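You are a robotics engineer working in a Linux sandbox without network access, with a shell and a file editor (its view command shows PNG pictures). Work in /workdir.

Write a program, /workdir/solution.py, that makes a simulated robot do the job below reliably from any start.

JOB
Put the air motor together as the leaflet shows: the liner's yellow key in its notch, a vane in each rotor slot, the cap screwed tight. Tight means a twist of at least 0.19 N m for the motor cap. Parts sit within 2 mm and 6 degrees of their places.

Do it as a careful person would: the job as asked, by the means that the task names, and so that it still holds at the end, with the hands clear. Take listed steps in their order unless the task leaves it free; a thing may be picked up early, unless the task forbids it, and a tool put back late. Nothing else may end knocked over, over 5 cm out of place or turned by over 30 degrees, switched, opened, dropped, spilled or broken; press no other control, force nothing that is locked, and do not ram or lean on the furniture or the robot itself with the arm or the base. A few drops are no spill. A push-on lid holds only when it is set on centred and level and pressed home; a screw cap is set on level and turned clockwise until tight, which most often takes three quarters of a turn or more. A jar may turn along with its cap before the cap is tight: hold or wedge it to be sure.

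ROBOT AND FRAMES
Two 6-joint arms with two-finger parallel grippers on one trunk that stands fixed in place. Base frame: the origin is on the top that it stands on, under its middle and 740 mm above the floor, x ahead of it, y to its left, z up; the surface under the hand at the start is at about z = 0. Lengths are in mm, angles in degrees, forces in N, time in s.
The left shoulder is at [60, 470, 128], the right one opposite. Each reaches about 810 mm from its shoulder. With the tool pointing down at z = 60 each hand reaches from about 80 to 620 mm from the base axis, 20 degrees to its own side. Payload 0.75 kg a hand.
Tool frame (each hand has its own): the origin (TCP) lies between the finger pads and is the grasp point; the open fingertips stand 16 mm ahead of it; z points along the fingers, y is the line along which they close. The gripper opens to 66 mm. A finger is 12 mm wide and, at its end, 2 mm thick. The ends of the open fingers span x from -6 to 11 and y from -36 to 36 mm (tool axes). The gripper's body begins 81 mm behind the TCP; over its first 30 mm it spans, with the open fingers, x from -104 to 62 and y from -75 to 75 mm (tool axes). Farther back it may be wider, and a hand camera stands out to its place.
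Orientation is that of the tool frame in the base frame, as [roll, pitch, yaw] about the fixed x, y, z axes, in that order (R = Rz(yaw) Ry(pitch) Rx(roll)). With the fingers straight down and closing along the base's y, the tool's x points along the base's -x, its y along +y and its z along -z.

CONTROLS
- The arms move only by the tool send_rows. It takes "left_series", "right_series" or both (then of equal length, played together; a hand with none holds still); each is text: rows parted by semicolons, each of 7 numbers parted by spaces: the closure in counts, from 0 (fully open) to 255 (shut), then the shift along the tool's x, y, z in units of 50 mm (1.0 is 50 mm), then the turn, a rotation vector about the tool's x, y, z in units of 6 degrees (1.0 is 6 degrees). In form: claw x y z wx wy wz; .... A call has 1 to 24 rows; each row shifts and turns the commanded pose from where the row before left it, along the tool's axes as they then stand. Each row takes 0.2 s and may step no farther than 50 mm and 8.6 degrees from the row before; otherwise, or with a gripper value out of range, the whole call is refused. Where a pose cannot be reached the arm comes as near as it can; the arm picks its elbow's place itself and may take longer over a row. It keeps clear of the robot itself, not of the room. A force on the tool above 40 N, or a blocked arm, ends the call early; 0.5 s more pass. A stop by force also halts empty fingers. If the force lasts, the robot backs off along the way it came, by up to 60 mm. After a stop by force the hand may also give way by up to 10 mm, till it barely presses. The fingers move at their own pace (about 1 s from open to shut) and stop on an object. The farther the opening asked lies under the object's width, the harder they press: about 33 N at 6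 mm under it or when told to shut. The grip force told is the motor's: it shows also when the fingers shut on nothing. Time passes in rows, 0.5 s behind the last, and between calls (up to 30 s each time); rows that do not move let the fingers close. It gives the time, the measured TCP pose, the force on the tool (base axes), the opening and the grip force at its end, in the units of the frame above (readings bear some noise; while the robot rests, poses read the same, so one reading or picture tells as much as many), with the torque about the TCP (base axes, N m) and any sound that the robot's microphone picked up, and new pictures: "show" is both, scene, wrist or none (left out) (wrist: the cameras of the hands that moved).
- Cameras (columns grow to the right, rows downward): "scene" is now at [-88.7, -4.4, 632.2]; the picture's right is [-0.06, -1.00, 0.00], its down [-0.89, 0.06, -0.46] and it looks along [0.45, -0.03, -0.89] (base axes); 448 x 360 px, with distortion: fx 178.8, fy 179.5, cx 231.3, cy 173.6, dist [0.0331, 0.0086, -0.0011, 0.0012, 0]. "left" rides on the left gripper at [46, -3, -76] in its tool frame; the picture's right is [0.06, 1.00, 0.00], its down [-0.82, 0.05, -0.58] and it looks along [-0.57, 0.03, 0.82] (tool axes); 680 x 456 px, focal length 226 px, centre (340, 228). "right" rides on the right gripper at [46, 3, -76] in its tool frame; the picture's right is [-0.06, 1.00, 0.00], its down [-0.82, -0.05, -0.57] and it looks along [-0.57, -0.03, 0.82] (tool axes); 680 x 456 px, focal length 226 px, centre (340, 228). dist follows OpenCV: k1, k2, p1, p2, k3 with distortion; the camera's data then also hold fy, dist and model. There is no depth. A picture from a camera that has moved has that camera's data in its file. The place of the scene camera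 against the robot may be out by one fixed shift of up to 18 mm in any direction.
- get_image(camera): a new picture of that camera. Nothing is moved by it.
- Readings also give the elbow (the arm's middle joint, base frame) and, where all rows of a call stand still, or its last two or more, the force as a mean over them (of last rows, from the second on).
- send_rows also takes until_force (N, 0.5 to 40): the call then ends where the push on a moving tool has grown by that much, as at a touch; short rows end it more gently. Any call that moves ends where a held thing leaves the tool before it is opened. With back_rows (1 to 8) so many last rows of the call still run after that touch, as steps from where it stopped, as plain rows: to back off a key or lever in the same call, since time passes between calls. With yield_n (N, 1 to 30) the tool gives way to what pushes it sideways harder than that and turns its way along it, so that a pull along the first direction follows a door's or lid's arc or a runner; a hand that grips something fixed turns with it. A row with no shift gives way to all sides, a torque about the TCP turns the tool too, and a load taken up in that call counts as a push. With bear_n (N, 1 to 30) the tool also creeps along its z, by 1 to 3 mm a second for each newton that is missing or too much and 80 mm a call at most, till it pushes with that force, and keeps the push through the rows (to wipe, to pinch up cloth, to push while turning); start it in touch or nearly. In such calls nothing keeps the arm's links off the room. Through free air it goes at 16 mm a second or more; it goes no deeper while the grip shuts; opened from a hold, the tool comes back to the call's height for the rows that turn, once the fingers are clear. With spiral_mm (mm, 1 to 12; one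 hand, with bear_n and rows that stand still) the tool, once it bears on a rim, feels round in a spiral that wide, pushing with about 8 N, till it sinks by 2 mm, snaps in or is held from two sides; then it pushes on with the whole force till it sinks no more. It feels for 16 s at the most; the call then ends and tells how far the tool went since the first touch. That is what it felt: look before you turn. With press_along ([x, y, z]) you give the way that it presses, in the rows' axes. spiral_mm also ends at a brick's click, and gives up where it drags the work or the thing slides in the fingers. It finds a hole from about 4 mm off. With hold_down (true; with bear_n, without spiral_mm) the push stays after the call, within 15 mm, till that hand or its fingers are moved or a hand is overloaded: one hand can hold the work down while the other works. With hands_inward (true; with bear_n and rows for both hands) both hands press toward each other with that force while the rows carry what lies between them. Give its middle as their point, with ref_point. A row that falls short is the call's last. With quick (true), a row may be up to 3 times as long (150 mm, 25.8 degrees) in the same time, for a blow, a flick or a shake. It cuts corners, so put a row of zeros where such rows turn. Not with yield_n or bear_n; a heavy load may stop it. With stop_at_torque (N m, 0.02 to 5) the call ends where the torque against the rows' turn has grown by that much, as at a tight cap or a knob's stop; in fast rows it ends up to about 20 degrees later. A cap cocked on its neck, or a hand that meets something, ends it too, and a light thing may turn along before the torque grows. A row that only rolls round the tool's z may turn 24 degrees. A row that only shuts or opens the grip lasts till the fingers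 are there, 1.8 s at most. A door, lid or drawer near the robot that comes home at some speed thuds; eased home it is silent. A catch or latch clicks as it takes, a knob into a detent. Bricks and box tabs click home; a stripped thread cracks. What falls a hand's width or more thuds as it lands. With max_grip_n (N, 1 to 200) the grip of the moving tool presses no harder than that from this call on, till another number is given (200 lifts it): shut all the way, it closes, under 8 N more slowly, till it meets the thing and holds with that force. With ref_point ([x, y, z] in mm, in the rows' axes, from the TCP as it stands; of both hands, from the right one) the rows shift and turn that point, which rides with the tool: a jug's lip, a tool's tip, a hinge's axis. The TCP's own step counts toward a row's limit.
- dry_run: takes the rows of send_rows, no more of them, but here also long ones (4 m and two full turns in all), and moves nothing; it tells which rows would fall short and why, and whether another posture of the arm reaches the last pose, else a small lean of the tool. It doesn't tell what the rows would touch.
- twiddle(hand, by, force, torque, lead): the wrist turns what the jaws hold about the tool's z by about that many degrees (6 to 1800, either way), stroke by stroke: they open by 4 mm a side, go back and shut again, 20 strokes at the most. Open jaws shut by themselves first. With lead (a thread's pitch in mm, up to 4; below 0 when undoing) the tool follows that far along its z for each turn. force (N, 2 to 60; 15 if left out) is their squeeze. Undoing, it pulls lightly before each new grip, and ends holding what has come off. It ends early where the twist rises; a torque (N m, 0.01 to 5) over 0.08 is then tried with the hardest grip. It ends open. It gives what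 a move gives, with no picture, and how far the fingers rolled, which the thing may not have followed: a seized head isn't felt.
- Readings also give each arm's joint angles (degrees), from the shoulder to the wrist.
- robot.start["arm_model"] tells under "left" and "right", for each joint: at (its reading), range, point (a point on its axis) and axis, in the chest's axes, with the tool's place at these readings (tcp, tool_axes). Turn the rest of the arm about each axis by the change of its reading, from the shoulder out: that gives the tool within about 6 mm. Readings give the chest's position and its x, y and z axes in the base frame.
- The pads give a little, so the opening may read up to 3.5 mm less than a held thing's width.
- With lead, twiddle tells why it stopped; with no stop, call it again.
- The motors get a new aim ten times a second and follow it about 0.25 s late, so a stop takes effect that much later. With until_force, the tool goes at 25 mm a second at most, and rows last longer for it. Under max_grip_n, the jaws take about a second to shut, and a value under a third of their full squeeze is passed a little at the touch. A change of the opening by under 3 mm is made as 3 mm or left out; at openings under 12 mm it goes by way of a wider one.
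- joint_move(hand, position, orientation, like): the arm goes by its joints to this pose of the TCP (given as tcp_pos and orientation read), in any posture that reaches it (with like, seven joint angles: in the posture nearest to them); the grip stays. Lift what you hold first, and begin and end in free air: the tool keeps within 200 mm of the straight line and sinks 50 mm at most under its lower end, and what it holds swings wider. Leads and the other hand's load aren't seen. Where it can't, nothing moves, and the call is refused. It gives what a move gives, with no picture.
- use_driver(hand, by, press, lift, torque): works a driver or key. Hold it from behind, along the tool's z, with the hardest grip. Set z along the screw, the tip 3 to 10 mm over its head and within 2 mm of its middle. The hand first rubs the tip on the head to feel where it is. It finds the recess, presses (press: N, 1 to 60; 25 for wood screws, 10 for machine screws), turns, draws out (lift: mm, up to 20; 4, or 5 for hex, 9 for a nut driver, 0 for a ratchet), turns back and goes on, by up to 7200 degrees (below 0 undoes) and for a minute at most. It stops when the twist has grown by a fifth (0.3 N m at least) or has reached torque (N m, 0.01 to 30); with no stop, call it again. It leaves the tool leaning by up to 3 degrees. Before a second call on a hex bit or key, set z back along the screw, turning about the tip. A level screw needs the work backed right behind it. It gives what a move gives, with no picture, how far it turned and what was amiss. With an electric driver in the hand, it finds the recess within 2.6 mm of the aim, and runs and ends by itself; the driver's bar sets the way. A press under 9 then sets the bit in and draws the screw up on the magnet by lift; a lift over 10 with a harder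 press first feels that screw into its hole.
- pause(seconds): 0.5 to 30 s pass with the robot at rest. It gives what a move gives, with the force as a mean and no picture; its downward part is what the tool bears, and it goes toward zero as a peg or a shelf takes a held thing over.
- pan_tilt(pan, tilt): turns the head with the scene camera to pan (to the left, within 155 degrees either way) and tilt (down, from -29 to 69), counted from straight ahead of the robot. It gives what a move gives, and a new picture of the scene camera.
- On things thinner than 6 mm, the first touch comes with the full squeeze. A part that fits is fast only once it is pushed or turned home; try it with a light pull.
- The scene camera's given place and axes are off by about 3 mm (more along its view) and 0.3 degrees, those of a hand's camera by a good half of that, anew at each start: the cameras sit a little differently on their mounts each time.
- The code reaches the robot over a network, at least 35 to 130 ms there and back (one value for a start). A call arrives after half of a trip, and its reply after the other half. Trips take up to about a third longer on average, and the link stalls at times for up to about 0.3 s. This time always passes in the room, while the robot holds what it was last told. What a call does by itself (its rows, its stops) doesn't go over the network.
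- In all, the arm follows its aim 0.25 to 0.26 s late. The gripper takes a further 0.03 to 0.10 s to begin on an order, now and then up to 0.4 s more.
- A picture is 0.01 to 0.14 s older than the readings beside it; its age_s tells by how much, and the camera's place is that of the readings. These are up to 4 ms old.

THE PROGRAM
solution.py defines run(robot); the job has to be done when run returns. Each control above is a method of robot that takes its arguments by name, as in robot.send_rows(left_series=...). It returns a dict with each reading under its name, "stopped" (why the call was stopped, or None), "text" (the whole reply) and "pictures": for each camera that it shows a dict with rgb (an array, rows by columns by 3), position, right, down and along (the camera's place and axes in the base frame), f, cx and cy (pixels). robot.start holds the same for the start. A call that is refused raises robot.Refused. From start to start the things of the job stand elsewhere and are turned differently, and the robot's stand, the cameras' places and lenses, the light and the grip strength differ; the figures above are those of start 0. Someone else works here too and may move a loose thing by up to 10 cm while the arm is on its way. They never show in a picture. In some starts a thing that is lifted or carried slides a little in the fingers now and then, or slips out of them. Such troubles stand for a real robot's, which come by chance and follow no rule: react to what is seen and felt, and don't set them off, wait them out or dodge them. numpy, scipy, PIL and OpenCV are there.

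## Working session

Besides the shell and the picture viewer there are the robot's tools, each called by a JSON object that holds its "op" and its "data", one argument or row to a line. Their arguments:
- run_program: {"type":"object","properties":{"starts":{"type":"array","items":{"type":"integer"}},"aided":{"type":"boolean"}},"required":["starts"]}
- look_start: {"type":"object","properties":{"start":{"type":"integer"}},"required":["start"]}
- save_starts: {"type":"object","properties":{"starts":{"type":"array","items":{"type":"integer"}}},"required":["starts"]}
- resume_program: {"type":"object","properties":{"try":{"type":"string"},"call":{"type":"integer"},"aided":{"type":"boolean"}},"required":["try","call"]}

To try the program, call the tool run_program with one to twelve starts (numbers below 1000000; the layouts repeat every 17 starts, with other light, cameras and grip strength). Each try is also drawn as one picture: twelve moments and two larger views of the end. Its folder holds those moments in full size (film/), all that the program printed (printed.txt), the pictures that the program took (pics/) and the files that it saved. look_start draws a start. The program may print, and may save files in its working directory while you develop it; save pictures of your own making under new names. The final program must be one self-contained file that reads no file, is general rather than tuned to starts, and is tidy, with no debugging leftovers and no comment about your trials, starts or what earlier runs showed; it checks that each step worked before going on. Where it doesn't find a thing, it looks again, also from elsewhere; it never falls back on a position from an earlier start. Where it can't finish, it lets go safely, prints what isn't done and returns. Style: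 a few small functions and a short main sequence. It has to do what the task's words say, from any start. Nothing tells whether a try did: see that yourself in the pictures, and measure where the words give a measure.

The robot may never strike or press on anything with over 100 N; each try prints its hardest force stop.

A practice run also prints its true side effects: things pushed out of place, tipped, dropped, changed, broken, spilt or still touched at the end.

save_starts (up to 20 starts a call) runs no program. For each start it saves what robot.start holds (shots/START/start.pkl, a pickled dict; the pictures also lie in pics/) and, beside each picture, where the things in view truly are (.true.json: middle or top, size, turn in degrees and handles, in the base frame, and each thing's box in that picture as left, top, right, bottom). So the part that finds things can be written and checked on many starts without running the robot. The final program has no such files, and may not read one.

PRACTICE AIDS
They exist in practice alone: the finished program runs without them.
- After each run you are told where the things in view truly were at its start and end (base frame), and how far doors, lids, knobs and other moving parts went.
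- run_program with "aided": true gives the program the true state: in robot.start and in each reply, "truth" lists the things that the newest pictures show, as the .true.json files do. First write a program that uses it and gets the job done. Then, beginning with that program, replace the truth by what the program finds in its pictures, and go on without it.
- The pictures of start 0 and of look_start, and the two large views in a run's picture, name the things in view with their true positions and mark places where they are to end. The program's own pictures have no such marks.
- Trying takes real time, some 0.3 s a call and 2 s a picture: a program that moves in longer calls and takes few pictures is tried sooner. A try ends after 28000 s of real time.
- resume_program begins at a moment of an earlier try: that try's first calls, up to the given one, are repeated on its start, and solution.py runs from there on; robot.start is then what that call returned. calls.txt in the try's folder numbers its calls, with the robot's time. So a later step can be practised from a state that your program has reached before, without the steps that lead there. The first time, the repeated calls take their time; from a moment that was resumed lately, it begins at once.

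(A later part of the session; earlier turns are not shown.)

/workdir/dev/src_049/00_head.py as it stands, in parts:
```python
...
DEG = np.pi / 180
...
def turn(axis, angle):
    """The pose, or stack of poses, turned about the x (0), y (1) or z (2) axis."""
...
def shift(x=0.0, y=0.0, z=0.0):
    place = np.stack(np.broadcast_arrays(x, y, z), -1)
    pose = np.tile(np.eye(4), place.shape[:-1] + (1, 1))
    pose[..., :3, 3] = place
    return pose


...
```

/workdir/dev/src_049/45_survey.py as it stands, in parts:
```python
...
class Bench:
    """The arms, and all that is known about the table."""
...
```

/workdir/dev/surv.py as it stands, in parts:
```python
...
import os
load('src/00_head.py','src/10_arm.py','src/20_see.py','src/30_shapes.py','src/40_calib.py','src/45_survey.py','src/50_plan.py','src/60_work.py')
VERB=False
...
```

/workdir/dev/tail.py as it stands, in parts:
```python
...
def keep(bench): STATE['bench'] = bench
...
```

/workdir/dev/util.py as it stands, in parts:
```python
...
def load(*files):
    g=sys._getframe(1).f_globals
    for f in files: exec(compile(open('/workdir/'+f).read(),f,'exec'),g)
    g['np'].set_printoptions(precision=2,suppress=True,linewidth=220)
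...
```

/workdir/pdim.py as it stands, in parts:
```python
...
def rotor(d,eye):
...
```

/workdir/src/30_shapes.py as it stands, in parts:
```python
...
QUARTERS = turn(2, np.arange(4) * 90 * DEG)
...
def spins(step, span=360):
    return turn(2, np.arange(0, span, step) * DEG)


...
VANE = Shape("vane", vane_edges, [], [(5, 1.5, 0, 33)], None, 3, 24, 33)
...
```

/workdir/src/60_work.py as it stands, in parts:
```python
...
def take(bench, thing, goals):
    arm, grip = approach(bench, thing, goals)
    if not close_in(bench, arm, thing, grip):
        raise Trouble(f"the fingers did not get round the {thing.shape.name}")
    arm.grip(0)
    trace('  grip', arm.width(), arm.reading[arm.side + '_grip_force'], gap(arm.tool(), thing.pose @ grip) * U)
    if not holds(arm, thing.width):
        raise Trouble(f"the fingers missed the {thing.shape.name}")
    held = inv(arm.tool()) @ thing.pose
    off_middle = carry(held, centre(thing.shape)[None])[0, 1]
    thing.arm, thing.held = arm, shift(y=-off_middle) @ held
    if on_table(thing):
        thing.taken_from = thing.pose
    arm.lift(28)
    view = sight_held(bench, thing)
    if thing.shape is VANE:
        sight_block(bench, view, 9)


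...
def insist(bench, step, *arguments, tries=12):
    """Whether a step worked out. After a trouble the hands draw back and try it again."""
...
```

```bash
cd /workdir; cat src/50_plan.py; cat dev/tail.py; cat dev/res.tpl; cat dev/build.sh; cat dev/radial.py
```

```text
# ------------------------------------------------------------------ planning

PAD = shift(3.5, 0, 15)  # where the fingertips touch, in the tool's frame
RUN_UP, NEAR = (1.2, 4.3, 4.6), (0.35, 1.2, 2.2)  # degrees that base, shoulder and elbow still have to go
AWKWARD = 10  # an effort above which a part is first moved to a better spot
HANDY = ((np.abs(norm(np.abs(CELLS) - [60, 470, 0], axis=-1) - 370) < 110)  # cells at an easy distance from a shoulder
         & (np.abs(CELLS[..., 1]) < 400) & (CELLS[..., 0] > 130))
Plan = namedtuple("Plan", "effort arm pose grip width")


def midpoint(thing):
    return carry(thing.pose, centre(thing.shape)[None])[0]


def middle(thing):
    """The spot on the table under a part's midpoint."""
    return midpoint(thing) * [1, 1, 0]


def on_table(thing):
    return midpoint(thing)[2] < FLOOR


def hand_points(width):
    """Points on the fingers and points on the gripper's body."""
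    back = np.array([0, 7, 15, 25, 40, 60])
    fingers = [np.column_stack([x, side * y, 16 - back]) for side in (1, -1)
               for x in (-1.5 - 0.36 * back, 3.5 + 0 * back, 8.5 + 0.2 * back)
               for y in (width / 2 + 0.1 * back, width / 2 + 2 + 0.445 * back)]
    face = np.stack(np.meshgrid(np.linspace(-104, 62, 8), np.linspace(-75, 75, 7), -81), -1).reshape(-1, 3)
    return np.vstack(fingers), np.vstack([face, face[::3] - [0, 0, 35]])


def collides(bench, points, margin, without):
    hit = points[..., 2] < bench.heights[cells(points)] + margin - 3
    for thing in bench.things():
        if thing not in without:
            hit |= inside(thing.shape, carry(inv(thing.pose), points), margin)
    return hit.any(-1)


def crowding(bench, arm, q, width, without):
    """A cost for each posture: zero with room to spare, infinite where the arm would hit something."""
    elbow, wrist, tool = arm.links(q + arm.bias[:6])
    fingers, body = (carry(tool, points) for points in hand_points(width))
    limb = np.concatenate([np.linspace(a[:, :3, 3], b[:, :3, 3], 5, axis=1) for a, b in
                           ((elbow, wrist), (wrist, tool @ shift(z=-130)))], 1)
    cost = np.zeros(len(q))
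    for room, price in ((0, np.inf), (3, 3), (8, 1)):
        hit = collides(bench, body, 8 + 2 * room, without) | collides(bench, limb, 45 + 2 * room, without)
        cost[hit | collides(bench, fingers + [0, 0, room], 1.5 + room, without)] += price
    return cost


def effort(bench, arm, poses, width, without):
    """What it costs to bring the tool down to each of these poses."""
    flat = poses.reshape(-1, 4, 4)
    q, raised = arm.solve(flat), arm.solve(shift(z=60) @ flat)
    lean, skew, stretch = np.pi - tilt(flat), np.abs(flat[:, 2, 1]), np.maximum(62 * DEG - (q + raised)[:, 2] / 2, 0)
    able, safe = (within_limits(q, spare) & within_limits(raised, spare - 3 * DEG) & (lean + spare < 63 * DEG)
                  & (skew + spare < 12.6 * DEG) for spare in (1 * DEG, 4 * DEG))
    cost = (lean / (25 * DEG)) ** 2 + (stretch / (15 * DEG)) ** 2 + (q[:, 5] / (200 * DEG)) ** 2 + 8 * ~safe
    cost[able] += crowding(bench, arm, q[able], width, without)
    return np.where(able, cost, np.inf).reshape(poses.shape[:-2])


def detour(arm, poses):
    """A small cost for poses that lie far from where the arm is, or near to where it ran into trouble."""
    apart = norm(arm.solve(poses)[:, None] - [arm.aim, *arm.snags], axis=-1)
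    return 0.5 * np.fmin(apart[:, 0], 1) + (apart[:, 1:] < 25 * DEG).sum(1)


def opening(width):
    return min(width + 20, OPEN)


def uphill(pose):
    """The angle round a tipped part's axis at which its side faces up."""
    return np.arctan2(pose[2, 1], pose[2, 0]) if aslant(pose) else 0


def side_grips(shape, pose):
    """Poses of the tool on a part's sides, what speaks against each, and the width that they hold."""
    upper_end = turned_over(shape) if tilt(pose) > 150 * DEG else np.eye(4)
    yaws = np.array([0, np.pi]) if shape is VANE else uphill(pose) + np.arange(0, 360, 15) * DEG
    yaws, leans = (values.ravel() for values in np.meshgrid(yaws, np.arange(-135, 136, 5) * DEG))
    deeper = 8 * np.abs(np.sin(leans)) * (shape is not VANE)
    hold = shape.hold + deeper * np.cos(leans) + 5 * np.abs(np.sin(leans)) * (shape is PLATE)
    hidden = np.minimum((wrapped(yaws) / (55 * DEG)) ** 4, 12) * (shape is LINER)  # its key should face the camera
    hidden += 2 * (leans < -7 * DEG) * (shape is VANE)
    return upper_end @ shift(z=hold) @ downward(yaws, leans) @ shift(z=deeper) @ inv(PAD), hidden, shape.width


def end_grips(shape, pose):
    """The same for the ends of a lying part: on the rotor's shaft, or on the upper wall of the others."""
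    lying = shift(*centre(shape)) @ turn(2, uphill(pose)) @ turn(1, 90 * DEG)
    yaws, leans = (values.ravel() * DEG for values in np.meshgrid([-90, 90], np.arange(-40, 41, 5)))
    deeper = 5 if shape is ROTOR else 10 - shape.width / 2
    return lying @ downward(yaws, leans) @ shift(z=deeper) @ inv(PAD), 15, 2 * centre(shape)[2]


def plan(bench, thing, start, goals):
    """The best hand and grip for taking a thing from a start to one of the poses that goals(start) gives."""
    best = Plan(np.inf, None, start, None, None)
    flipped = [start @ turned_over(thing.shape)] if thing.shape.name in EITHER_WAY_UP else []
    for grips, arm, pose in product((side_grips, end_grips), bench.arms, [start, *flipped]):
        options, cost, width = grips(thing.shape, pose)
        cost = cost + effort(bench, arm, pose @ options, opening(width), [thing]) + detour(arm, pose @ options)
        for k in np.argsort(cost):
            if cost[k] < best.effort:
                total = cost[k] + goal_effort(bench, arm, thing, goals(pose) @ options[k], width).min()
                if total < best.effort:
                    best = Plan(total, arm, pose, options[k], width)
    return best


def goal_effort(bench, arm, thing, poses, width):
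    return effort(bench, arm, poses, width + 10, [thing, *bench.fitted])


def best_goal(bench, thing, goals):
    """The one of these poses to which the held part is brought most easily."""
    tools = goals @ inv(thing.held)
    costs = goal_effort(bench, thing.arm, thing, tools, thing.width) + detour(thing.arm, tools)
    if np.isinf(costs.min()):
        raise Trouble(f"the {thing.shape.name} can't be put down as it is held")
    return goals[costs.argmin()]


def roomy_spots(bench, thing):
    """Poses on the table at which a part can be set down, turned every way."""
    room, poses = depth(~footprints(bench.things(thing), 0) & (bench.heights == 0)) * HANDY, []
    for _ in range(4):
        spot = CELLS[np.unravel_index(room.argmax(), room.shape)]
        room[norm(CELLS - spot, axis=-1) < 120] = 0
        poses.extend(shift(*spot) @ spins(30))
    return np.array(poses)


def roomy_moves(bench, thing):
    return roomy_spots(bench, thing) @ shift(*-middle(thing))


def stopovers(bench, thing, goals):
    """Moves across the table after which the part is more easily taken to its goals."""
    moves = roomy_moves(bench, thing)
    efforts = np.array([plan(bench, thing, move @ thing.pose, goals).effort for move in moves])
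    trace(' stopovers', efforts.reshape(4, -1).min(1), np.array(moves)[::12] @ [*middle(thing), 1])
    return moves[efforts <= efforts.min() + 0.7]


def travel(bench, arm, goal):
    """Up, across and down to a pose, with the other arm out of the way."""
    park(bench.arms[arm is bench.arms[0]])
    if norm(gap(goal, arm.tool(arm.aim)) * [1, 1, 0, 100, 100, 100]) > 30:
        rise(arm)
        way = np.linspace(arm.aim, arm.solve(hover(arm, goal)), 12)
        if np.isinf(crowding(bench, arm, way, arm.width(), []).sum()):
            arm.swing(arm.solve(shift(280, 250 * arm.sign, 270) @ downward(-40 * DEG * arm.sign)))
        arm.swing(way[-1])
    arm.swing(arm.solve(goal))


def run_down(arm, gate, point):
    """By way of the run-up to a pose, with all big joints turning one way."""
    arm.swing(arm.solve(arm.backed(gate, RUN_UP)))
    arm.slide((arm.backed(gate, NEAR) - arm.tool(arm.aim))[:3, 3], 14)
    return arm.ease(gate, point)




# ---- development only
import pickle, time, traceback
np.set_printoptions(precision=2, suppress=True, linewidth=220)
U = np.array([1, 1, 1, 57.3, 57.3, 57.3]); LOG = []; STATE = {}
def heading(pose):
    return np.arctan2(pose[..., 1, 0], pose[..., 0, 0])
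def trace(*a):
    with open('trace.txt', 'a') as f: print(STATE.get('n', 0), *a, file=f)
def keep(bench): STATE['bench'] = bench
def shown(arm, tag, items, look=False):
    if True:
        r = arm.reading | arm.robot.get_image(camera=arm.side) if look else arm.reading; t = r.get('truth', []); B = STATE['bench']
        LOG.append([arm.side, tag, {k: v for k, v in r.items() if k != 'pictures'} | {'pictures': {arm.side: dict(r['pictures'][arm.side], rgb=cv2.imencode('.png', r['pictures'][arm.side]['rgb'])[1])}},
                    [(s.name, p) for s, p in items], [(t.shape.name, t.pose) for t in B.things()], STATE.get('n', 0)])
    key = {'rotor': 'slotted', 'vane': 'vane', 'end plate': 'plate'}.get(items[0][0].name, items[0][0].name) if items else 'zzz'
    c = items[0][1][:3, 3] if items else None
    t = [x for x in t if key in x['name']]
    if items and key == 'vane': t = sorted([x for x in t if 'block' not in x['name']], key=lambda x: norm(np.array(x['centre'][:2]) - c[:2]))[:1] + [x for x in t if 'block' in x['name']]
    return ' '.join(f"T{[int(v) for v in x['centre']]} y{x['yaw']:.0f} t{x['tilt']}" for x in t)
def inner_truth(arm):
    t = arm.reading.get('truth', []); H = STATE['bench'].housing.pose; c = np.round((H[:2, 3] - [45, 0]) / 50) * 50 + [45, 0]
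    return 'true r', np.array([norm(x['centre'][:2] - c) for x in t if x['name'] == 'rotor vane']), [(int(x['centre'][0] - c[0]), int(x['centre'][1] - c[1]), int(x['centre'][2])) for x in t if x['name'] in ('cylinder liner', 'slotted rotor')]
class Counted:
    def __init__(s, r): s.r = r; s.start = r.start; s.Refused = r.Refused
    def __getattr__(s, k):
        def call(**a):
            STATE['n'] = STATE.get('n', 0) + 1
            t = time.time()
            try: return getattr(s.r, k)(**a)
            finally: STATE['t'] = STATE.get('t', 0) + time.time() - t
        return call
_run = run
def run(robot):
    t = time.time()
    try: _run(Counted(robot))
    except Exception: trace(traceback.format_exc()); raise
    finally:
        B = STATE['bench']; trace('end', round(time.time() - t), 'robot', round(STATE['t']))
        pickle.dump((robot.start, LOG, B.housing.pose, [(A.bias, A.mount) for A in B.arms]), open('log.pkl', 'wb'))


# ---- resume from a logged state (development only)
def _run(robot):
    start, log, H, cal = pickle.load(open('/workdir/runs/@RUN@/log.pkl', 'rb'))
    now = robot.start; robot.start = start
    bench = Bench(robot); keep(bench)
    for A, c in zip(bench.arms, cal):
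        A.bias, A.mount = c; A.reading = now; A.aim = A.joints()
    e = [e for e in log if e[5] == @N@][-1]; vanes = list(bench.vanes); bench.wall.pose = H @ BEHIND
    for k, p in e[4]:
        t = vanes.pop(0) if k == 'vane' else {t.shape.name: t for t in (bench.mast, bench.wall, bench.housing, bench.block, *bench.parts)}[k]; t.pose = p
    bench.fitted = bench.parts[:6]; arm = bench.arms[e[0] == 'right']; arm.claw = 0
    arm.swing(arm.aim); arm.grip(OPEN); view = arm.look(); sight_motor(bench, view)
    print('before', np.array([vane_end(view, slot) for slot in bench.rotor.pose @ QUARTERS]), inner_truth(arm))
    park(arm)
    for k in range(2):
        print(insist(bench, turn_rotor, bench.rotor, tries=1))
#!/bin/bash
# build.sh dev|final
cd /workdir
python3 - "$1" <<'P'
import glob,sys,re
s='\n\n'.join(open(f).read().rstrip('\n')+'\n' for f in sorted(glob.glob('src/*.py')))
if sys.argv[1]!='final': s+=open('dev/tail.py').read()+(open('dev/'+sys.argv[1]+'.py').read() if sys.argv[1]!='dev' else '')
else: s=''.join(l for l in s.splitlines(True) if not re.match(r'\s*(trace|keep)\(',l))
compile(s,'solution.py','exec');open('solution.py','w').write(s);print(len(s.splitlines()),'lines')
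P
import pickle,glob,sys,re,numpy as np
rows=[]
for d in sorted(glob.glob('runs/0[45][0-9]_start*/log.pkl')):
    if not re.match(sys.argv[1],d[5:8]): continue
    start,log,H,cal=pickle.load(open(d,'rb'));T=open(d[:-7]+'trace.txt').read().split('\n')
    c=np.round((H[:2,3]-[45,0])/50)*50+[45,0]
    for e in log:
        if e[1]=='done' and e[3][0][0]=='vane':
            p=e[3][0][1];t=[x for x in e[2].get('truth',[]) if x['name']=='rotor vane']
            if not t: continue
            v=min(t,key=lambda x:np.linalg.norm(np.array(x['centre'][:2])-p[:2,3]));u=np.array(v['centre'][:2])-c;r=np.linalg.norm(u);u/=r
            k=[i for i,l in enumerate(T) if l.startswith(f'{e[5]}  done')][0];g=[i for i in range(k) if ' gate ' in T[i]][-1]
            vec=lambda l:np.array(re.search(r'\[(.*?)\]',l)[1].split(),float)
            ease=[vec(l) for l in T[g:k] if 'ease' in l][-1];gate=vec(T[g]);h=[x for x in log if x[1]=='held' and x[5]<e[5]][-1]
            tr=[x for x in h[2].get('truth',[]) if x['name']=='rotor vane' and x['centre'][2]>100]
            rows.append((d[5:17],e[5],r,np.degrees(np.arctan2(u[1],u[0])),-ease[:2]@u,-gate[:2]@u,gate[3:5]@[u[1],-u[0]],(np.array(tr[0]['centre'][:2])-c)@u if tr else np.nan,(p[:2,3]-c)@u))
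r=np.array([x[2] for x in rows]);print(len(r),'r percentiles',np.percentile(r,[0,10,50,75,90,97,100]).round(1),'>14:',(r>14).sum())
A=np.array([x[2:] for x in rows]);wide=np.abs(A[:,1])<60
print('wide side',wide.sum(),np.percentile(r[wide],[0,10,50,75,90,100]).round(1),'others',np.percentile(r[~wide],[0,10,50,75,90,100]).round(1))
print('means r,ang,ease,gate,tilt,true gate r,planned r',np.nanmean(A,0).round(2),np.nanstd(A,0).round(2))
for x in rows:
    if x[2]>13.7: print(x[:2],np.round(x[2:],1))
```

```bash
cd /workdir; cp -r src dev/src_052; python3 dev/radial.py '04[0-9]' 2>&1 | head -40; cat dev/vmeas.py; cat dev/ends.py | head -30; python3 - <<'P'
import pickle
s,log,H,cal=pickle.load(open('/workdir/runs/041_start223/log.pkl','rb'))
e=[e for e in log if e[1]=='held' and e[3][0][0]=='vane'][-1]
for t in e[2]['truth']: print(t)
P
```

```text
164 r percentiles [10.8 11.2 12.1 12.6 13.3 14.  15.2] >14: 5
wide side 50 [11.  11.2 12.2 13.  13.9 15.2] others [10.8 11.2 12.1 12.6 13.2 14.1]
means r,ang,ease,gate,tilt,true gate r,planned r [12.25 23.56  0.23  0.04  0.03 11.8  11.9 ] [  0.85 100.33   0.62   0.64   0.52   0.97   3.3 ]
('040_start214', 406) [ 14.8 -28.3   0.   -0.7   0.4  11.2  11. ]
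('040_start215', 526) [ 14.9 -19.7   0.1  -0.5   0.3  10.8  12.4]
('041_start223', 611) [ 15.2 -23.2  -0.8  -0.6   0.5  11.2  17.7]
('042_start220', 710) [ 14.8 -28.3   2.2  -0.8   0.9  11.6  12.3]
('042_start220', 776) [13.9 59.7  0.5  0.9 -0.5 13.  18.5]
('043_start231', 262) [13.9 59.7  0.5  0.6 -0.4 13.  11.2]
('043_start236', 245) [ 13.9 -21.    2.1  -0.2   0.7  11.7  17.2]
('047_start262', 576) [14.1 81.9  0.4  0.5 -0.6 12.2 15.3]
from show import *
import re
def by_fit(v,rotor,k,others):
    seat=rotor@QUARTERS[k]@shift(12.5,0,9.8)
    g=best_match(VANE,[seat],np.outer(np.arange(-2,4,.25),seat[:3,0]),[v],0.8,others)
    s=fit(VANE,g[1],[v],np.diag([2,.2,0,0,0,0])@np.kron(np.eye(2),seat[:3,:3].T),others,(2,1.5,1.5))
    return (inv(rotor@QUARTERS[k])@s.pose)[0,3],s.share
def by_inner(v,rotor,k,others):
    P=rotor@QUARTERS[k];r=np.arange(4,23,.1);pts=carry(P,np.column_stack([r,0*r,0*r+42.4]))
    red=cv2.remap(v.image,np.float32(v.project(pts))[None],None,cv2.INTER_LINEAR)[0];red=red[:,RED]/(red[:,GREY]+.25)
    on=r[red>.5*np.percentile(red,85)];e=carry(inv(P),v.eye[None])[0]
    return on.min(),on.max(),(e[0]-12)/(e[2]-42),v.free[v.pixels(v.project(pts))].min()
if __name__=='__main__':
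  R=[]
  for d in sorted(glob.glob('runs/0[45][0-9]_start*/log.pkl')):
    run,s=d[5:8],d.split('start')[1].split('/')[0]
    if not re.match(sys.argv[1],run): continue
    H,V=views(run,s);c=np.round((H[:2,3]-[45,0])/50)*50+[45,0]
    for v in V:
        if v.name=='done' and v.items[0][0] is VANE:
            rotor=[p for sh,p in v.things if sh is ROTOR][0];others=[t for t in v.things if t[0] is not VANE]
            for x in v.truth:
                if x['name']=='rotor vane' and x['centre'][2]>70:
                    u=np.array(x['centre'][:2])-c;k=int(round((np.arctan2(u[1],u[0])-np.arctan2(rotor[1,0],rotor[0,0]))/(np.pi/2)))%4
                    R.append((norm(u),*by_fit(v,rotor,k,others),*by_inner(v,rotor,k,others)))
  R=np.array(R);R=R[R[:,-1]>0];np.save('/tmp/vm.npy',R);print(len(R))
  for nm,sel in (('facing',R[:,5]>.12),('side',abs(R[:,5])<=.12),('away',R[:,5]<-.12)):
    Q=R[sel];f=lambda e:f'{np.median(e):.2f} [{np.percentile(e,2):.2f} {np.percentile(e,16):.2f} {np.percentile(e,84):.2f} {np.percentile(e,98):.2f}]'
    print(nm,len(Q),'fit',f(Q[:,1]-Q[:,0]),'inner',f(Q[:,3]-Q[:,0]),'outer',f(Q[:,4]-Q[:,0]))


# ---- sabotage: parts are laid on their side, and must first be taken by their ends
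_calibrate, _side, _set, FORCE = calibrate, side_grips, set_down, set()
def calibrate(bench):
    _calibrate(bench)
    for thing in (bench.rotor, bench.liner, bench.cap):
        try:
            find(bench, thing)
            if tilt(thing.pose) < 1 or tilt(thing.pose) > 2: tip(bench, thing, 90)
        except Trouble as t:
            trace('TROUBLE SAB', t); withdraw(bench); put_back(bench, [thing])
    FORCE.update(('rotor', 'liner', 'cap')); trace('SAB over')
def side_grips(shape, pose):
    o, c, w = _side(shape, pose)
    return o, c + (np.inf if shape.name in FORCE and abs(pose[2, 2]) < 0.14 else 0), w
def set_down(bench, thing, pose):
    trace('SET DOWN', thing.shape.name, thing.width); FORCE.discard(thing.shape.name); _set(bench, thing, pose)
{'name': 'slotted rotor', 'centre': [295.0, 0.0, 79.0], 'size': [34.0, 34.0, 53.0], 'yaw': -25.0, 'tilt': 0, 'foot_top_z': [52.0, 105.0]}
{'name': 'rotor vane', 'centre': [301.0, 11.0, 79.0], 'size': [10.0, 3.0, 33.0], 'yaw': -115.0, 'tilt': 0, 'foot_top_z': [62.0, 95.0]}
{'name': 'rotor vane', 'centre': [284.0, 5.0, 79.0], 'size': [10.0, 3.0, 33.0], 'yaw': -22.0, 'tilt': 0, 'foot_top_z': [62.0, 95.0]}
{'name': 'rotor vane', 'centre': [305.0, -5.0, 113.0], 'size': [10.0, 3.0, 33.0], 'yaw': -25.0, 'tilt': 2, 'foot_top_z': [97.0, 130.0]}
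{'name': 'rotor vane', 'centre': [290.0, -12.0, 79.0], 'size': [10.0, 3.0, 33.0], 'yaw': -114.0, 'tilt': 0, 'foot_top_z': [62.0, 95.0]}
{'name': 'cylinder liner', 'centre': [294.0, 0.0, 79.0], 'size': [46.0, 49.0, 34.0], 'yaw': -90.0, 'tilt': 0, 'foot_top_z': [62.0, 96.0]}
{'name': 'brass end plate', 'centre': [372.0, -284.0, 5.0], 'size': [46.0, 46.0, 10.0], 'yaw': -154.0, 'tilt': 0, 'foot_top_z': [0.0, 10.0]}
{'name': 'motor cap', 'centre': [271.0, -120.0, 22.0], 'size': [59.0, 59.0, 43.0], 'yaw': -136.0, 'tilt': 0, 'foot_top_z': [0.0, 43.0]}
{'name': 'vane block', 'centre': [402.0, 121.0, 8.0], 'size': [210.0, 50.0, 15.0], 'yaw': -61.0, 'tilt': 0, 'foot_top_z': [0.0, 15.0]}
{'name': 'leaflet', 'centre': [635.0, -113.0, 133.0], 'size': [420.0, 193.0, 265.0], 'yaw': -89.0, 'tilt': 0, 'foot_top_z': [0.0, 265.0]}
{'name': 'torch', 'centre': [665.0, -470.0, 22.0], 'size': [167.0, 44.0, 44.0], 'yaw': -105.0, 'tilt': 0, 'foot_top_z': [0.0, 44.0], 'handles': [[670.0, -448.0, 18.0]]}
```

```bash
cd /workdir; python3 - <<'P'
s=open('src/60_work.py').read()
s=s.replace("""    if thing.shape is VANE:
        return bench.rotor.pose @ QUARTERS[bench.vanes.index(thing)] @ shift(11.9, 0, 9.8) @ spins(180)
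""","""    if thing.shape is VANE:  # leaning outward, so that it lands on its outer corner and rocks to the slot's bottom
        return bench.rotor.pose @ QUARTERS[bench.vanes.index(thing)] @ shift(11.8, 0, 9.8) @ turn(1, 3 * DEG) @ spins(180)
""")
open('src/60_work.py','w').write(s)
P
cat > dev/vanes.py <<'P'


# ---- only as far as the vanes (development only)
def _run(robot):
    bench = Bench(robot); keep(bench)
    insist(bench, calibrate)
    for part in bench.parts[:6]:
        insist(bench, install, part, tries=4)
P
dev/build.sh vanes
```

```text
1571 lines
```

{"op": "run_program", "data": {
  "starts": [214,215,220,223,231,236,262,270,271,276,264,272],
  "aided": true
}}

```text
start 214: the program ran to its end; ended at 477 s after 422 calls; force stops 0; side effects: none; picture: runs/053_start214/film.png
truly, at the start (base frame, mm): slotted rotor middle [334.0, 109.0, 27.0], turned -27.0 degrees; cylinder liner middle [138.0, 21.0, 17.0], turned 159.0 degrees; brass end plate middle [332.0, 8.0, 5.0], turned -1.0 degrees; motor cap middle [113.0, -235.0, 22.0], turned -28.0 degrees; torch middle [615.0, -470.0, 22.0], turned -105.0 degrees; notebook middle [575.0, 480.0, 7.0], turned -84.0 degrees; vane block middle [115.0, 258.0, 8.0], turned -99.0 degrees; leaflet middle [561.0, 2.0, 133.0], turned -86.0 degrees
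truly, at the end (base frame, mm): slotted rotor middle [245.0, 0.0, 79.0], turned -29.0 degrees; rotor vane middle [251.0, 10.0, 79.0], turned -120.0 degrees; rotor vane middle [256.0, -6.0, 79.0], turned -29.0 degrees; rotor vane middle [240.0, -10.0, 79.0], turned -118.0 degrees; rotor vane middle [234.0, 6.0, 79.0], turned -31.0 degrees; cylinder liner middle [244.0, 0.0, 79.0], turned -90.0 degrees; brass end plate middle [332.0, 8.0, 5.0], turned -1.0 degrees; motor cap middle [113.0, -235.0, 22.0], turned -28.0 degrees; vane block middle [115.0, 256.0, 8.0], turned -99.0 degrees; notebook middle [575.0, 480.0, 7.0], turned -84.0 degrees; torch middle [615.0, -470.0, 22.0], turned -105.0 degrees

start 215: the program ran to its end; ended at 474 s after 425 calls; force stops 0; side effects: none; picture: runs/053_start215/film.png
truly, at the start (base frame, mm): slotted rotor middle [101.0, 123.0, 27.0], turned 143.0 degrees; rotor vane middle [252.0, 236.0, 21.0], turned 35.0 degrees; rotor vane middle [272.0, 206.0, 21.0], turned 35.0 degrees; rotor vane middle [293.0, 177.0, 21.0], turned 35.0 degrees; rotor vane middle [314.0, 147.0, 21.0], turned 35.0 degrees; cylinder liner middle [335.0, -30.0, 17.0], turned 65.0 degrees; brass end plate middle [264.0, -210.0, 5.0], turned 107.0 degrees; motor cap middle [194.0, -78.0, 22.0], turned -23.0 degrees; leaflet middle [559.0, 25.0, 133.0], turned -84.0 degrees; vane block middle [263.0, 219.0, 8.0], turned -55.0 degrees; notebook middle [575.0, 530.0, 7.0], turned -84.0 degrees
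truly, at the end (base frame, mm): slotted rotor middle [245.0, 50.0, 79.0], turned 159.0 degrees; rotor vane middle [234.0, 54.0, 79.0], turned -22.0 degrees; rotor vane middle [250.0, 61.0, 79.0], turned -112.0 degrees; rotor vane middle [241.0, 39.0, 79.0], turned -112.0 degrees; rotor vane middle [256.0, 46.0, 79.0], turned -25.0 degrees; cylinder liner middle [243.0, 50.0, 79.0], turned -90.0 degrees; brass end plate middle [264.0, -210.0, 5.0], turned 107.0 degrees; motor cap middle [194.0, -78.0, 22.0], turned -23.0 degrees; vane block middle [263.0, 221.0, 8.0], turned -55.0 degrees; notebook middle [575.0, 530.0, 7.0], turned -84.0 degrees; torch middle [615.0, -420.0, 22.0], turned -105.0 degrees

start 220: the program ran to its end; ended at 596 s after 524 calls; force stops 0; side effects: none; picture: runs/053_start220/film.png
truly, at the start (base frame, mm): slotted rotor middle [385.0, -35.0, 17.0], turned -88.0 degrees; rotor vane middle [336.0, 177.0, 21.0], turned -24.0 degrees; rotor vane middle [321.0, 144.0, 21.0], turned -24.0 degrees; rotor vane middle [307.0, 111.0, 21.0], turned -24.0 degrees; rotor vane middle [292.0, 78.0, 21.0], turned -24.0 degrees; cylinder liner middle [282.0, -226.0, 17.0], turned -107.0 degrees; brass end plate middle [169.0, -65.0, 5.0], turned -60.0 degrees; motor cap middle [298.0, -348.0, 22.0], turned 172.0 degrees; vane block middle [328.0, 159.0, 8.0], turned -114.0 degrees; leaflet middle [559.0, -132.0, 133.0], turned -106.0 degrees
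truly, at the end (base frame, mm): slotted rotor middle [295.0, -100.0, 79.0], turned -17.0 degrees; rotor vane middle [284.0, -96.0, 79.0], turned -19.0 degrees; rotor vane middle [291.0, -113.0, 79.0], turned -108.0 degrees; rotor vane middle [299.0, -87.0, 79.0], turned -107.0 degrees; rotor vane middle [309.0, -104.0, 79.0], turned -20.0 degrees; cylinder liner middle [293.0, -100.0, 79.0], turned -90.0 degrees; brass end plate middle [169.0, -65.0, 5.0], turned -60.0 degrees; motor cap middle [298.0, -348.0, 22.0], turned 172.0 degrees; vane block middle [331.0, 159.0, 8.0], turned -113.0 degrees; notebook middle [625.0, 380.0, 7.0], turned -84.0 degrees; leaflet middle [559.0, -132.0, 133.0], turned -106.0 degrees

start 223: the program ran to its end; ended at 578 s after 490 calls; force stops 0; side effects: none; picture: runs/053_start223/film.png
truly, at the start (base frame, mm): slotted rotor middle [443.0, -28.0, 27.0], turned -49.0 degrees; rotor vane middle [391.0, 138.0, 21.0], turned 29.0 degrees; rotor vane middle [409.0, 107.0, 21.0], turned 29.0 degrees; rotor vane middle [426.0, 75.0, 21.0], turned 29.0 degrees; rotor vane middle [444.0, 44.0, 21.0], turned 29.0 degrees; cylinder liner middle [172.0, -275.0, 17.0], turned 147.0 degrees; brass end plate middle [372.0, -284.0, 5.0], turned -154.0 degrees; motor cap middle [271.0, -120.0, 22.0], turned -136.0 degrees; vane block middle [401.0, 121.0, 8.0], turned -61.0 degrees; leaflet middle [635.0, -113.0, 133.0], turned -89.0 degrees
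truly, at the end (base frame, mm): slotted rotor middle [295.0, 0.0, 79.0], turned -23.0 degrees; rotor vane middle [300.0, 11.0, 79.0], turned -114.0 degrees; rotor vane middle [284.0, 5.0, 79.0], turned -22.0 degrees; rotor vane middle [306.0, -4.0, 79.0], turned -23.0 degrees; rotor vane middle [291.0, -10.0, 79.0], turned -111.0 degrees; cylinder liner middle [294.0, 0.0, 79.0], turned -91.0 degrees; brass end plate middle [372.0, -284.0, 5.0], turned -154.0 degrees; motor cap middle [271.0, -120.0, 22.0], turned -136.0 degrees; vane block middle [401.0, 122.0, 8.0], turned -61.0 degrees; notebook middle [625.0, 480.0, 7.0], turned -84.0 degrees; torch middle [665.0, -470.0, 22.0], turned -105.0 degrees
Trouble: the right arm was stopped in row 6 (right hand): the held thing left the tool; the commanded pose is now the measured one.

start 231: the program ran to its end; ended at 612 s after 505 calls; force stops 0; side effects: none; picture: runs/053_start231/film.png
truly, at the start (base frame, mm): slotted rotor middle [334.0, 109.0, 27.0], turned -27.0 degrees; rotor vane middle [118.0, 278.0, 21.0], turned -9.0 degrees; rotor vane middle [113.0, 243.0, 21.0], turned -9.0 degrees; cylinder liner middle [138.0, 21.0, 17.0], turned 159.0 degrees; brass end plate middle [332.0, 8.0, 5.0], turned -1.0 degrees; motor cap middle [113.0, -235.0, 22.0], turned -28.0 degrees; torch middle [615.0, -470.0, 22.0], turned -105.0 degrees; vane block middle [115.0, 258.0, 8.0], turned -99.0 degrees; notebook middle [575.0, 480.0, 7.0], turned -84.0 degrees
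truly, at the end (base frame, mm): slotted rotor middle [245.0, 0.0, 79.0], turned -31.0 degrees; rotor vane middle [235.0, 6.0, 79.0], turned -31.0 degrees; rotor vane middle [255.0, -6.0, 79.0], turned -28.0 degrees; rotor vane middle [239.0, -10.0, 79.0], turned -123.0 degrees; rotor vane middle [252.0, 11.0, 79.0], turned -121.0 degrees; cylinder liner middle [244.0, 0.0, 79.0], turned -90.0 degrees; brass end plate middle [332.0, 8.0, 5.0], turned -1.0 degrees; motor cap middle [113.0, -235.0, 22.0], turned -28.0 degrees; vane block middle [116.0, 257.0, 8.0], turned -99.0 degrees; notebook middle [575.0, 480.0, 7.0], turned -84.0 degrees; torch middle [615.0, -470.0, 22.0], turned -105.0 degrees
Trouble: the liner is not where it was.

start 236: the program ran to its end; ended at 493 s after 430 calls; force stops 0; side effects: none; picture: runs/053_start236/film.png
truly, at the start (base frame, mm): slotted rotor middle [316.0, 52.0, 27.0], turned 176.0 degrees; cylinder liner middle [220.0, -241.0, 17.0], turned -12.0 degrees; brass end plate middle [307.0, -207.0, 5.0], turned -165.0 degrees; motor cap middle [229.0, -517.0, 22.0], turned 76.0 degrees; leaflet middle [504.0, -205.0, 133.0], turned -77.0 degrees; vane block middle [129.0, 160.0, 8.0], turned -116.0 degrees; notebook middle [575.0, 380.0, 7.0], turned -84.0 degrees
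truly, at the end (base frame, mm): slotted rotor middle [245.0, -100.0, 79.0], turned 156.0 degrees; rotor vane middle [240.0, -111.0, 79.0], turned -112.0 degrees; cylinder liner middle [243.0, -100.0, 79.0], turned -89.0 degrees; brass end plate middle [307.0, -207.0, 5.0], turned -165.0 degrees; motor cap middle [229.0, -517.0, 22.0], turned 76.0 degrees; leaflet middle [504.0, -205.0, 133.0], turned -77.0 degrees; notebook middle [575.0, 380.0, 7.0], turned -84.0 degrees; vane block middle [129.0, 162.0, 8.0], turned -116.0 degrees; torch middle [615.0, -570.0, 22.0], turned -105.0 degrees

start 262: the program ran to its end; ended at 482 s after 437 calls; force stops 0; side effects: none; picture: runs/053_start262/film.png
truly, at the start (base frame, mm): slotted rotor middle [404.0, 225.0, 27.0], turned 55.0 degrees; rotor vane middle [233.0, 177.0, 21.0], turned 9.0 degrees; rotor vane middle [239.0, 142.0, 21.0], turned 9.0 degrees; rotor vane middle [245.0, 106.0, 21.0], turned 9.0 degrees; rotor vane middle [250.0, 70.0, 21.0], turned 9.0 degrees; cylinder liner middle [384.0, -173.0, 17.0], turned 119.0 degrees; brass end plate middle [306.0, -349.0, 5.0], turned 13.0 degrees; motor cap middle [264.0, -50.0, 22.0], turned -98.0 degrees; vane block middle [237.0, 157.0, 8.0], turned -81.0 degrees; leaflet middle [623.0, -127.0, 133.0], turned -73.0 degrees
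truly, at the end (base frame, mm): slotted rotor middle [345.0, -50.0, 79.0], turned -10.0 degrees; rotor vane middle [347.0, -37.0, 79.0], turned -99.0 degrees; rotor vane middle [357.0, -52.0, 79.0], turned -8.0 degrees; rotor vane middle [334.0, -48.0, 79.0], turned -10.0 degrees; cylinder liner middle [343.0, -50.0, 79.0], turned -91.0 degrees; brass end plate middle [306.0, -349.0, 5.0], turned 13.0 degrees; motor cap middle [264.0, -50.0, 22.0], turned -98.0 degrees; vane block middle [239.0, 153.0, 8.0], turned -80.0 degrees

start 270: the program ran to its end; ended at 509 s after 459 calls; force stops 0; side effects: none; picture: runs/053_start270/film.png
truly, at the start (base frame, mm): slotted rotor middle [316.0, 52.0, 27.0], turned 176.0 degrees; cylinder liner middle [220.0, -241.0, 17.0], turned -12.0 degrees; brass end plate middle [307.0, -207.0, 5.0], turned -165.0 degrees; motor cap middle [229.0, -517.0, 22.0], turned 76.0 degrees; leaflet middle [504.0, -205.0, 133.0], turned -77.0 degrees; vane block middle [129.0, 160.0, 8.0], turned -116.0 degrees; notebook middle [575.0, 380.0, 7.0], turned -84.0 degrees
truly, at the end (base frame, mm): slotted rotor middle [245.0, -100.0, 79.0], turned 160.0 degrees; rotor vane middle [249.0, -89.0, 79.0], turned -110.0 degrees; rotor vane middle [257.0, -105.0, 79.0], turned -19.0 degrees; cylinder liner middle [243.0, -100.0, 79.0], turned -91.0 degrees; brass end plate middle [307.0, -207.0, 5.0], turned -165.0 degrees; motor cap middle [229.0, -517.0, 22.0], turned 76.0 degrees; leaflet middle [504.0, -205.0, 133.0], turned -77.0 degrees; notebook middle [575.0, 380.0, 7.0], turned -84.0 degrees; vane block middle [130.0, 158.0, 8.0], turned -116.0 degrees; torch middle [615.0, -570.0, 22.0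], turned -105.0 degrees

start 271: the program ran to its end; ended at 895 s after 649 calls; force stops 0; side effects: none; picture: runs/053_start271/film.png
truly, at the start (base frame, mm): slotted rotor middle [385.0, -35.0, 17.0], turned -88.0 degrees; rotor vane middle [336.0, 177.0, 21.0], turned -24.0 degrees; rotor vane middle [321.0, 144.0, 21.0], turned -24.0 degrees; rotor vane middle [307.0, 111.0, 21.0], turned -24.0 degrees; rotor vane middle [292.0, 78.0, 21.0], turned -24.0 degrees; cylinder liner middle [282.0, -226.0, 17.0], turned -107.0 degrees; brass end plate middle [169.0, -65.0, 5.0], turned -60.0 degrees; motor cap middle [298.0, -349.0, 22.0], turned 172.0 degrees; vane block middle [328.0, 159.0, 8.0], turned -114.0 degrees; leaflet middle [559.0, -133.0, 133.0], turned -106.0 degrees
truly, at the end (base frame, mm): slotted rotor middle [319.0, 392.0, 17.0], turned -123.0 degrees; rotor vane middle [336.0, 177.0, 21.0], turned -24.0 degrees; rotor vane middle [307.0, 111.0, 21.0], turned -24.0 degrees; cylinder liner middle [293.0, -100.0, 79.0], turned -90.0 degrees; brass end plate middle [169.0, -65.0, 5.0], turned -60.0 degrees; motor cap middle [298.0, -349.0, 22.0], turned 172.0 degrees; vane block middle [328.0, 159.0, 8.0], turned -114.0 degrees; notebook middle [625.0, 380.0, 7.0], turned -84.0 degrees; leaflet middle [559.0, -133.0, 133.0], turned -106.0 degrees
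Trouble: the right arm was stopped in row 6 (right hand): the held thing left the tool; the commanded pose is now the measured one.
Trouble: the right arm was stopped in row 6 (right hand): the held thing left the tool; the commanded pose is now the measured one.
Trouble: the rotor can't be put down as it is held.
Trouble: the rotor can't be put down as it is held.
Trouble: no hand can get at the vane.
Trouble: no hand can get at the vane.
Trouble: no hand can get at the vane.
Trouble: no hand can get at the vane.
Trouble: no hand can get at the vane.
Trouble: no hand can get at the vane.
Trouble: no hand can get at the vane.
Trouble: no hand can get at the vane.
Trouble: no hand can get at the vane.
Trouble: no hand can get at the vane.
Trouble: no hand can get at the vane.
Trouble: no hand can get at the vane.
Trouble: no hand can get at the vane.
Trouble: no hand can get at the vane.
Trouble: no hand can get at the vane.
Trouble: no hand can get at the vane.

start 276: the program ran to its end; ended at 493 s after 413 calls; force stops 0; side effects: none; picture: runs/053_start276/film.png
truly, at the start (base frame, mm): slotted rotor middle [244.0, -9.0, 27.0], turned -23.0 degrees; rotor vane middle [283.0, 151.0, 21.0], turned -28.0 degrees; rotor vane middle [266.0, 119.0, 21.0], turned -28.0 degrees; rotor vane middle [249.0, 88.0, 21.0], turned -28.0 degrees; rotor vane middle [232.0, 56.0, 21.0], turned -28.0 degrees; cylinder liner middle [305.0, -244.0, 17.0], turned -145.0 degrees; brass end plate middle [372.0, -40.0, 5.0], turned 87.0 degrees; motor cap middle [85.0, -75.0, 22.0], turned 102.0 degrees; vane block middle [273.0, 133.0, 8.0], turned -118.0 degrees; leaflet middle [538.0, 8.0, 133.0], turned -84.0 degrees; notebook middle [525.0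, 380.0, 7.0], turned -84.0 degrees
truly, at the end (base frame, mm): slotted rotor middle [195.0, -100.0, 79.0], turned -24.0 degrees; rotor vane middle [206.0, -105.0, 79.0], turned -25.0 degrees; rotor vane middle [190.0, -111.0, 79.0], turned -114.0 degrees; rotor vane middle [200.0, -88.0, 79.0], turned -111.0 degrees; rotor vane middle [184.0, -95.0, 79.0], turned -24.0 degrees; cylinder liner middle [193.0, -100.0, 79.0], turned -88.0 degrees; brass end plate middle [372.0, -40.0, 5.0], turned 87.0 degrees; motor cap middle [85.0, -75.0, 22.0], turned 102.0 degrees; notebook middle [525.0, 380.0, 7.0], turned -84.0 degrees; vane block middle [276.0, 139.0, 8.0], turned -118.0 degrees; torch middle [565.0, -570.0, 22.0], turned -105.0 degrees

start 264: the program ran to its end; ended at 529 s after 447 calls; force stops 0; side effects: none; picture: runs/053_start264/film.png
truly, at the start (base frame, mm): slotted rotor middle [132.0, 3.0, 27.0], turned -15.0 degrees; rotor vane middle [327.0, 285.0, 21.0], turned -3.0 degrees; rotor vane middle [326.0, 249.0, 21.0], turned -3.0 degrees; rotor vane middle [324.0, 213.0, 21.0], turned -3.0 degrees; rotor vane middle [322.0, 177.0, 21.0], turned -3.0 degrees; cylinder liner middle [214.0, 181.0, 17.0], turned 126.0 degrees; brass end plate middle [226.0, -345.0, 5.0], turned -38.0 degrees; motor cap middle [94.0, -146.0, 22.0], turned -67.0 degrees; vane block middle [326.0, 265.0, 8.0], turned -93.0 degrees; leaflet middle [607.0, 57.0, 133.0], turned -89.0 degrees
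truly, at the end (base frame, mm): slotted rotor middle [245.0, 0.0, 79.0], turned -28.0 degrees; rotor vane middle [251.0, 12.0, 79.0], turned -120.0 degrees; rotor vane middle [239.0, -10.0, 79.0], turned -119.0 degrees; rotor vane middle [255.0, -6.0, 79.0], turned -29.0 degrees; rotor vane middle [234.0, 6.0, 79.0], turned -29.0 degrees; cylinder liner middle [243.0, 0.0, 79.0], turned -89.0 degrees; brass end plate middle [226.0, -345.0, 5.0], turned -38.0 degrees; motor cap middle [94.0, -146.0, 22.0], turned -67.0 degrees; vane block middle [329.0, 267.0, 8.0], turned -92.0 degrees; notebook middle [575.0, 480.0, 7.0], turned -84.0 degrees; torch middle [615.0, -470.0, 22.0], turned -105.0 degrees

start 272: the program ran to its end; ended at 533 s after 439 calls; force stops 0; side effects: none; picture: runs/053_start272/film.png
truly, at the start (base frame, mm): slotted rotor middle [211.0, 37.0, 27.0], turned -149.0 degrees; rotor vane middle [266.0, 253.0, 21.0], turned -17.0 degrees; rotor vane middle [256.0, 219.0, 21.0], turned -17.0 degrees; rotor vane middle [246.0, 184.0, 21.0], turned -17.0 degrees; rotor vane middle [235.0, 150.0, 21.0], turned -17.0 degrees; cylinder liner middle [414.0, -102.0, 17.0], turned 23.0 degrees; brass end plate middle [405.0, -232.0, 5.0], turned 168.0 degrees; motor cap middle [252.0, -175.0, 22.0], turned 152.0 degrees; vane block middle [261.0, 234.0, 8.0], turned -107.0 degrees; leaflet middle [602.0, -15.0, 133.0], turned -88.0 degrees
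truly, at the end (base frame, mm): slotted rotor middle [345.0, -50.0, 79.0], turned 170.0 degrees; rotor vane middle [356.0, -52.0, 79.0], turned -10.0 degrees; rotor vane middle [342.0, -63.0, 79.0], turned -102.0 degrees; rotor vane middle [334.0, -48.0, 79.0], turned -9.0 degrees; rotor vane middle [347.0, -38.0, 79.0], turned -100.0 degrees; cylinder liner middle [343.0, -50.0, 79.0], turned -91.0 degrees; brass end plate middle [405.0, -232.0, 5.0], turned 168.0 degrees; motor cap middle [252.0, -175.0, 22.0], turned 152.0 degrees; vane block middle [260.0, 237.0, 8.0], turned -107.0 degrees; notebook middle [675.0, 430.0, 7.0], turned -84.0 degrees
```

```bash
cd /workdir; python3 dev/radial.py '053' 2>&1 | head -40; grep -n -i -E "trouble|plan|held|inspect|grip|stopover" runs/053_start271/trace.txt | cut -c1-200 | head -60
```

```text
44 r percentiles [10.8 11.2 12.1 13.  13.6 14.4 14.9] >14: 3
wide side 13 [11.2 11.7 11.7 12.5 13.  14.9] others [10.8 11.2 12.1 13.3 13.6 14.6]
means r,ang,ease,gate,tilt,true gate r,planned r [ 1.234e+01  2.325e+01  1.500e-01  1.000e-02 -1.000e-02  1.248e+01
  1.182e+01] [  0.98 100.82   0.62   0.66   0.52   1.11   3.22]
('053_start220', 343) [ 14.9 -19.7   1.7  -2.1   0.7  10.1  12.2]
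('053_start220', 401) [14.6 74.1  0.5  0.7 -0.7 14.3 17.8]
('053_start236', 310) [13.9 69.   1.3  1.3 -0.6 13.6 17. ]
('053_start262', 317) [14.1 81.9  0.8  0.6 -0.8 13.9 15.5]
53:63   inspect rotor [0.57] 101 [-22.98 -29.37  14.49  98.79 -14.72 108.35] tilt 90 T[385, -35, 17] y-88 t90
54:63  stopovers [7.03 7.2  7.37 7.16] [[ 132.  200.    0.    1.]
58:63  plan rotor 0.68 right lean 5 q [54.25 43.28 62.45 -4.65 74.21 52.06]
60:68  plan rotor 0.32 right lean 5 q [54.29 42.98 62.97 -4.81 73.97 52.92]
77:84   grip 33.4 27.8 [-0.54 -0.4  -1.13 -0.83  0.79 -0.1 ]
80:92   held rotor 0.84 [-0.13 -0.13 -0.04  0.07  0.07  0.01] w 33.4 T[387, -34, 42] y-88 t90
100:133   inspect rotor [0.62] 181 [-2.16  1.49  1.06  1.17 -3.98 -0.05] tilt 91 T[148, 76, 17] y3 t90
101:133  plan rotor 7.32 right lean 41 q [ 75.97  26.21 103.76  46.54  18.09 -59.26]
103:139  plan rotor 6.96 right lean 40 q [ 75.94  26.41 102.99  42.8   18.87 -55.55]
120:155   grip 33.4 28.3 [-1.19  0.48  0.91 -0.15  0.91  0.32]
122:164 TROUBLE the right arm was stopped in row 6 (right hand): the held thing left the tool; the commanded pose is now the measured one
137:205   inspect rotor [0.59] 124 [-2.47 -2.01 -0.42  1.85 -5.71 -6.94] tilt 89 T[146, 72, 17] y7 t90
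138:205  plan rotor 7.37 right lean 46 q [ 73.96  25.76 107.51  77.78  19.84 -94.78]
140:211  plan rotor 7.14 right lean 45 q [ 73.79  26.01 106.67  73.77  20.42 -91.25]
157:227   grip 33.4 28.6 [-1.13  0.61  0.53 -0.58  0.67  0.27]
160:237   held rotor 0.71 [-0.94  0.01 -0.    0.32 -0.29 -0.45] w 33.4 T[145, 75, 51] y9 t89
161:238 TROUBLE the right arm was stopped in row 6 (right hand): the held thing left the tool; the commanded pose is now the measured one
173:272   inspect rotor [0.63] 194 [-39.11 -14.01  14.54  71.68  51.19 148.58] tilt 90 T[229, 151, 17] y-82 t90
174:272  plan rotor 7.59 left lean -35 q [-85.46  14.2  122.33  45.2   51.26  54.43]
176:277  plan rotor 7.41 left lean -36 q [-86.04  14.83 122.39  46.66  51.71  52.83]
193:293   grip 33.4 28.3 [ 0.77  0.79 -0.87  0.55  0.38  0.6 ]
196:302   held rotor 0.63 [ 0.8   0.17 -1.06  0.26  1.19 -0.07] w 33.4 T[229, 151, 45] y-84 t90
197:306   held rotor 0.85 [-1.98 -0.19  0.91  0.43 -5.64  0.27] w 33.4 T[284, -103, 144] y-107 t5
199:306 TROUBLE the rotor can't be put down as it is held
202:318 TROUBLE the rotor can't be put down as it is held
226:360   inspect liner [0.91] 455 [-0.31 -1.96 -0.04 -0.07 -0.04 -5.55] tilt 0 T[282, -226, 17] y-107 t0
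227:360  plan liner 0.61 right lean 0 q [ 46.23   7.78 119.19  -0.96  55.92  47.75]
229:365  plan liner 0.24 right lean 0 q [ 46.21   7.83 119.13  -0.94  55.99  48.88]
244:379   grip 45.3 27.8 [ 0.04 -0.15  0.04 -0.32 -0.08 -0.67]
247:388   held liner 0.92 [ 0.12 -0.05 -0.13 -0.13  0.91  0.18] w 45.3 T[282, -224, 48] y-107 t1
248:392   held liner 0.76 [ 0.04  0.01 -0.02 -0.    0.05 -0.21] w 45.3 T[292, -119, 168] y-90 t1
256:400   held liner 0.77 [ 0.27  0.04 -0.21 -0.06  0.2   0.26] w 45.3 T[293, -100, 115] y-90 t1
272:418 TROUBLE no hand can get at the vane
282:437 TROUBLE no hand can get at the vane
292:456 TROUBLE no hand can get at the vane
302:475 TROUBLE no hand can get at the vane
304:476 TROUBLE no hand can get at the vane
314:495 TROUBLE no hand can get at the vane
324:514 TROUBLE no hand can get at the vane
334:533 TROUBLE no hand can get at the vane
336:534 TROUBLE no hand can get at the vane
346:553 TROUBLE no hand can get at the vane
356:572 TROUBLE no hand can get at the vane
366:591 TROUBLE no hand can get at the vane
368:592 TROUBLE no hand can get at the vane
378:611 TROUBLE no hand can get at the vane
388:630 TROUBLE no hand can get at the vane
398:649 TROUBLE no hand can get at the vane
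```

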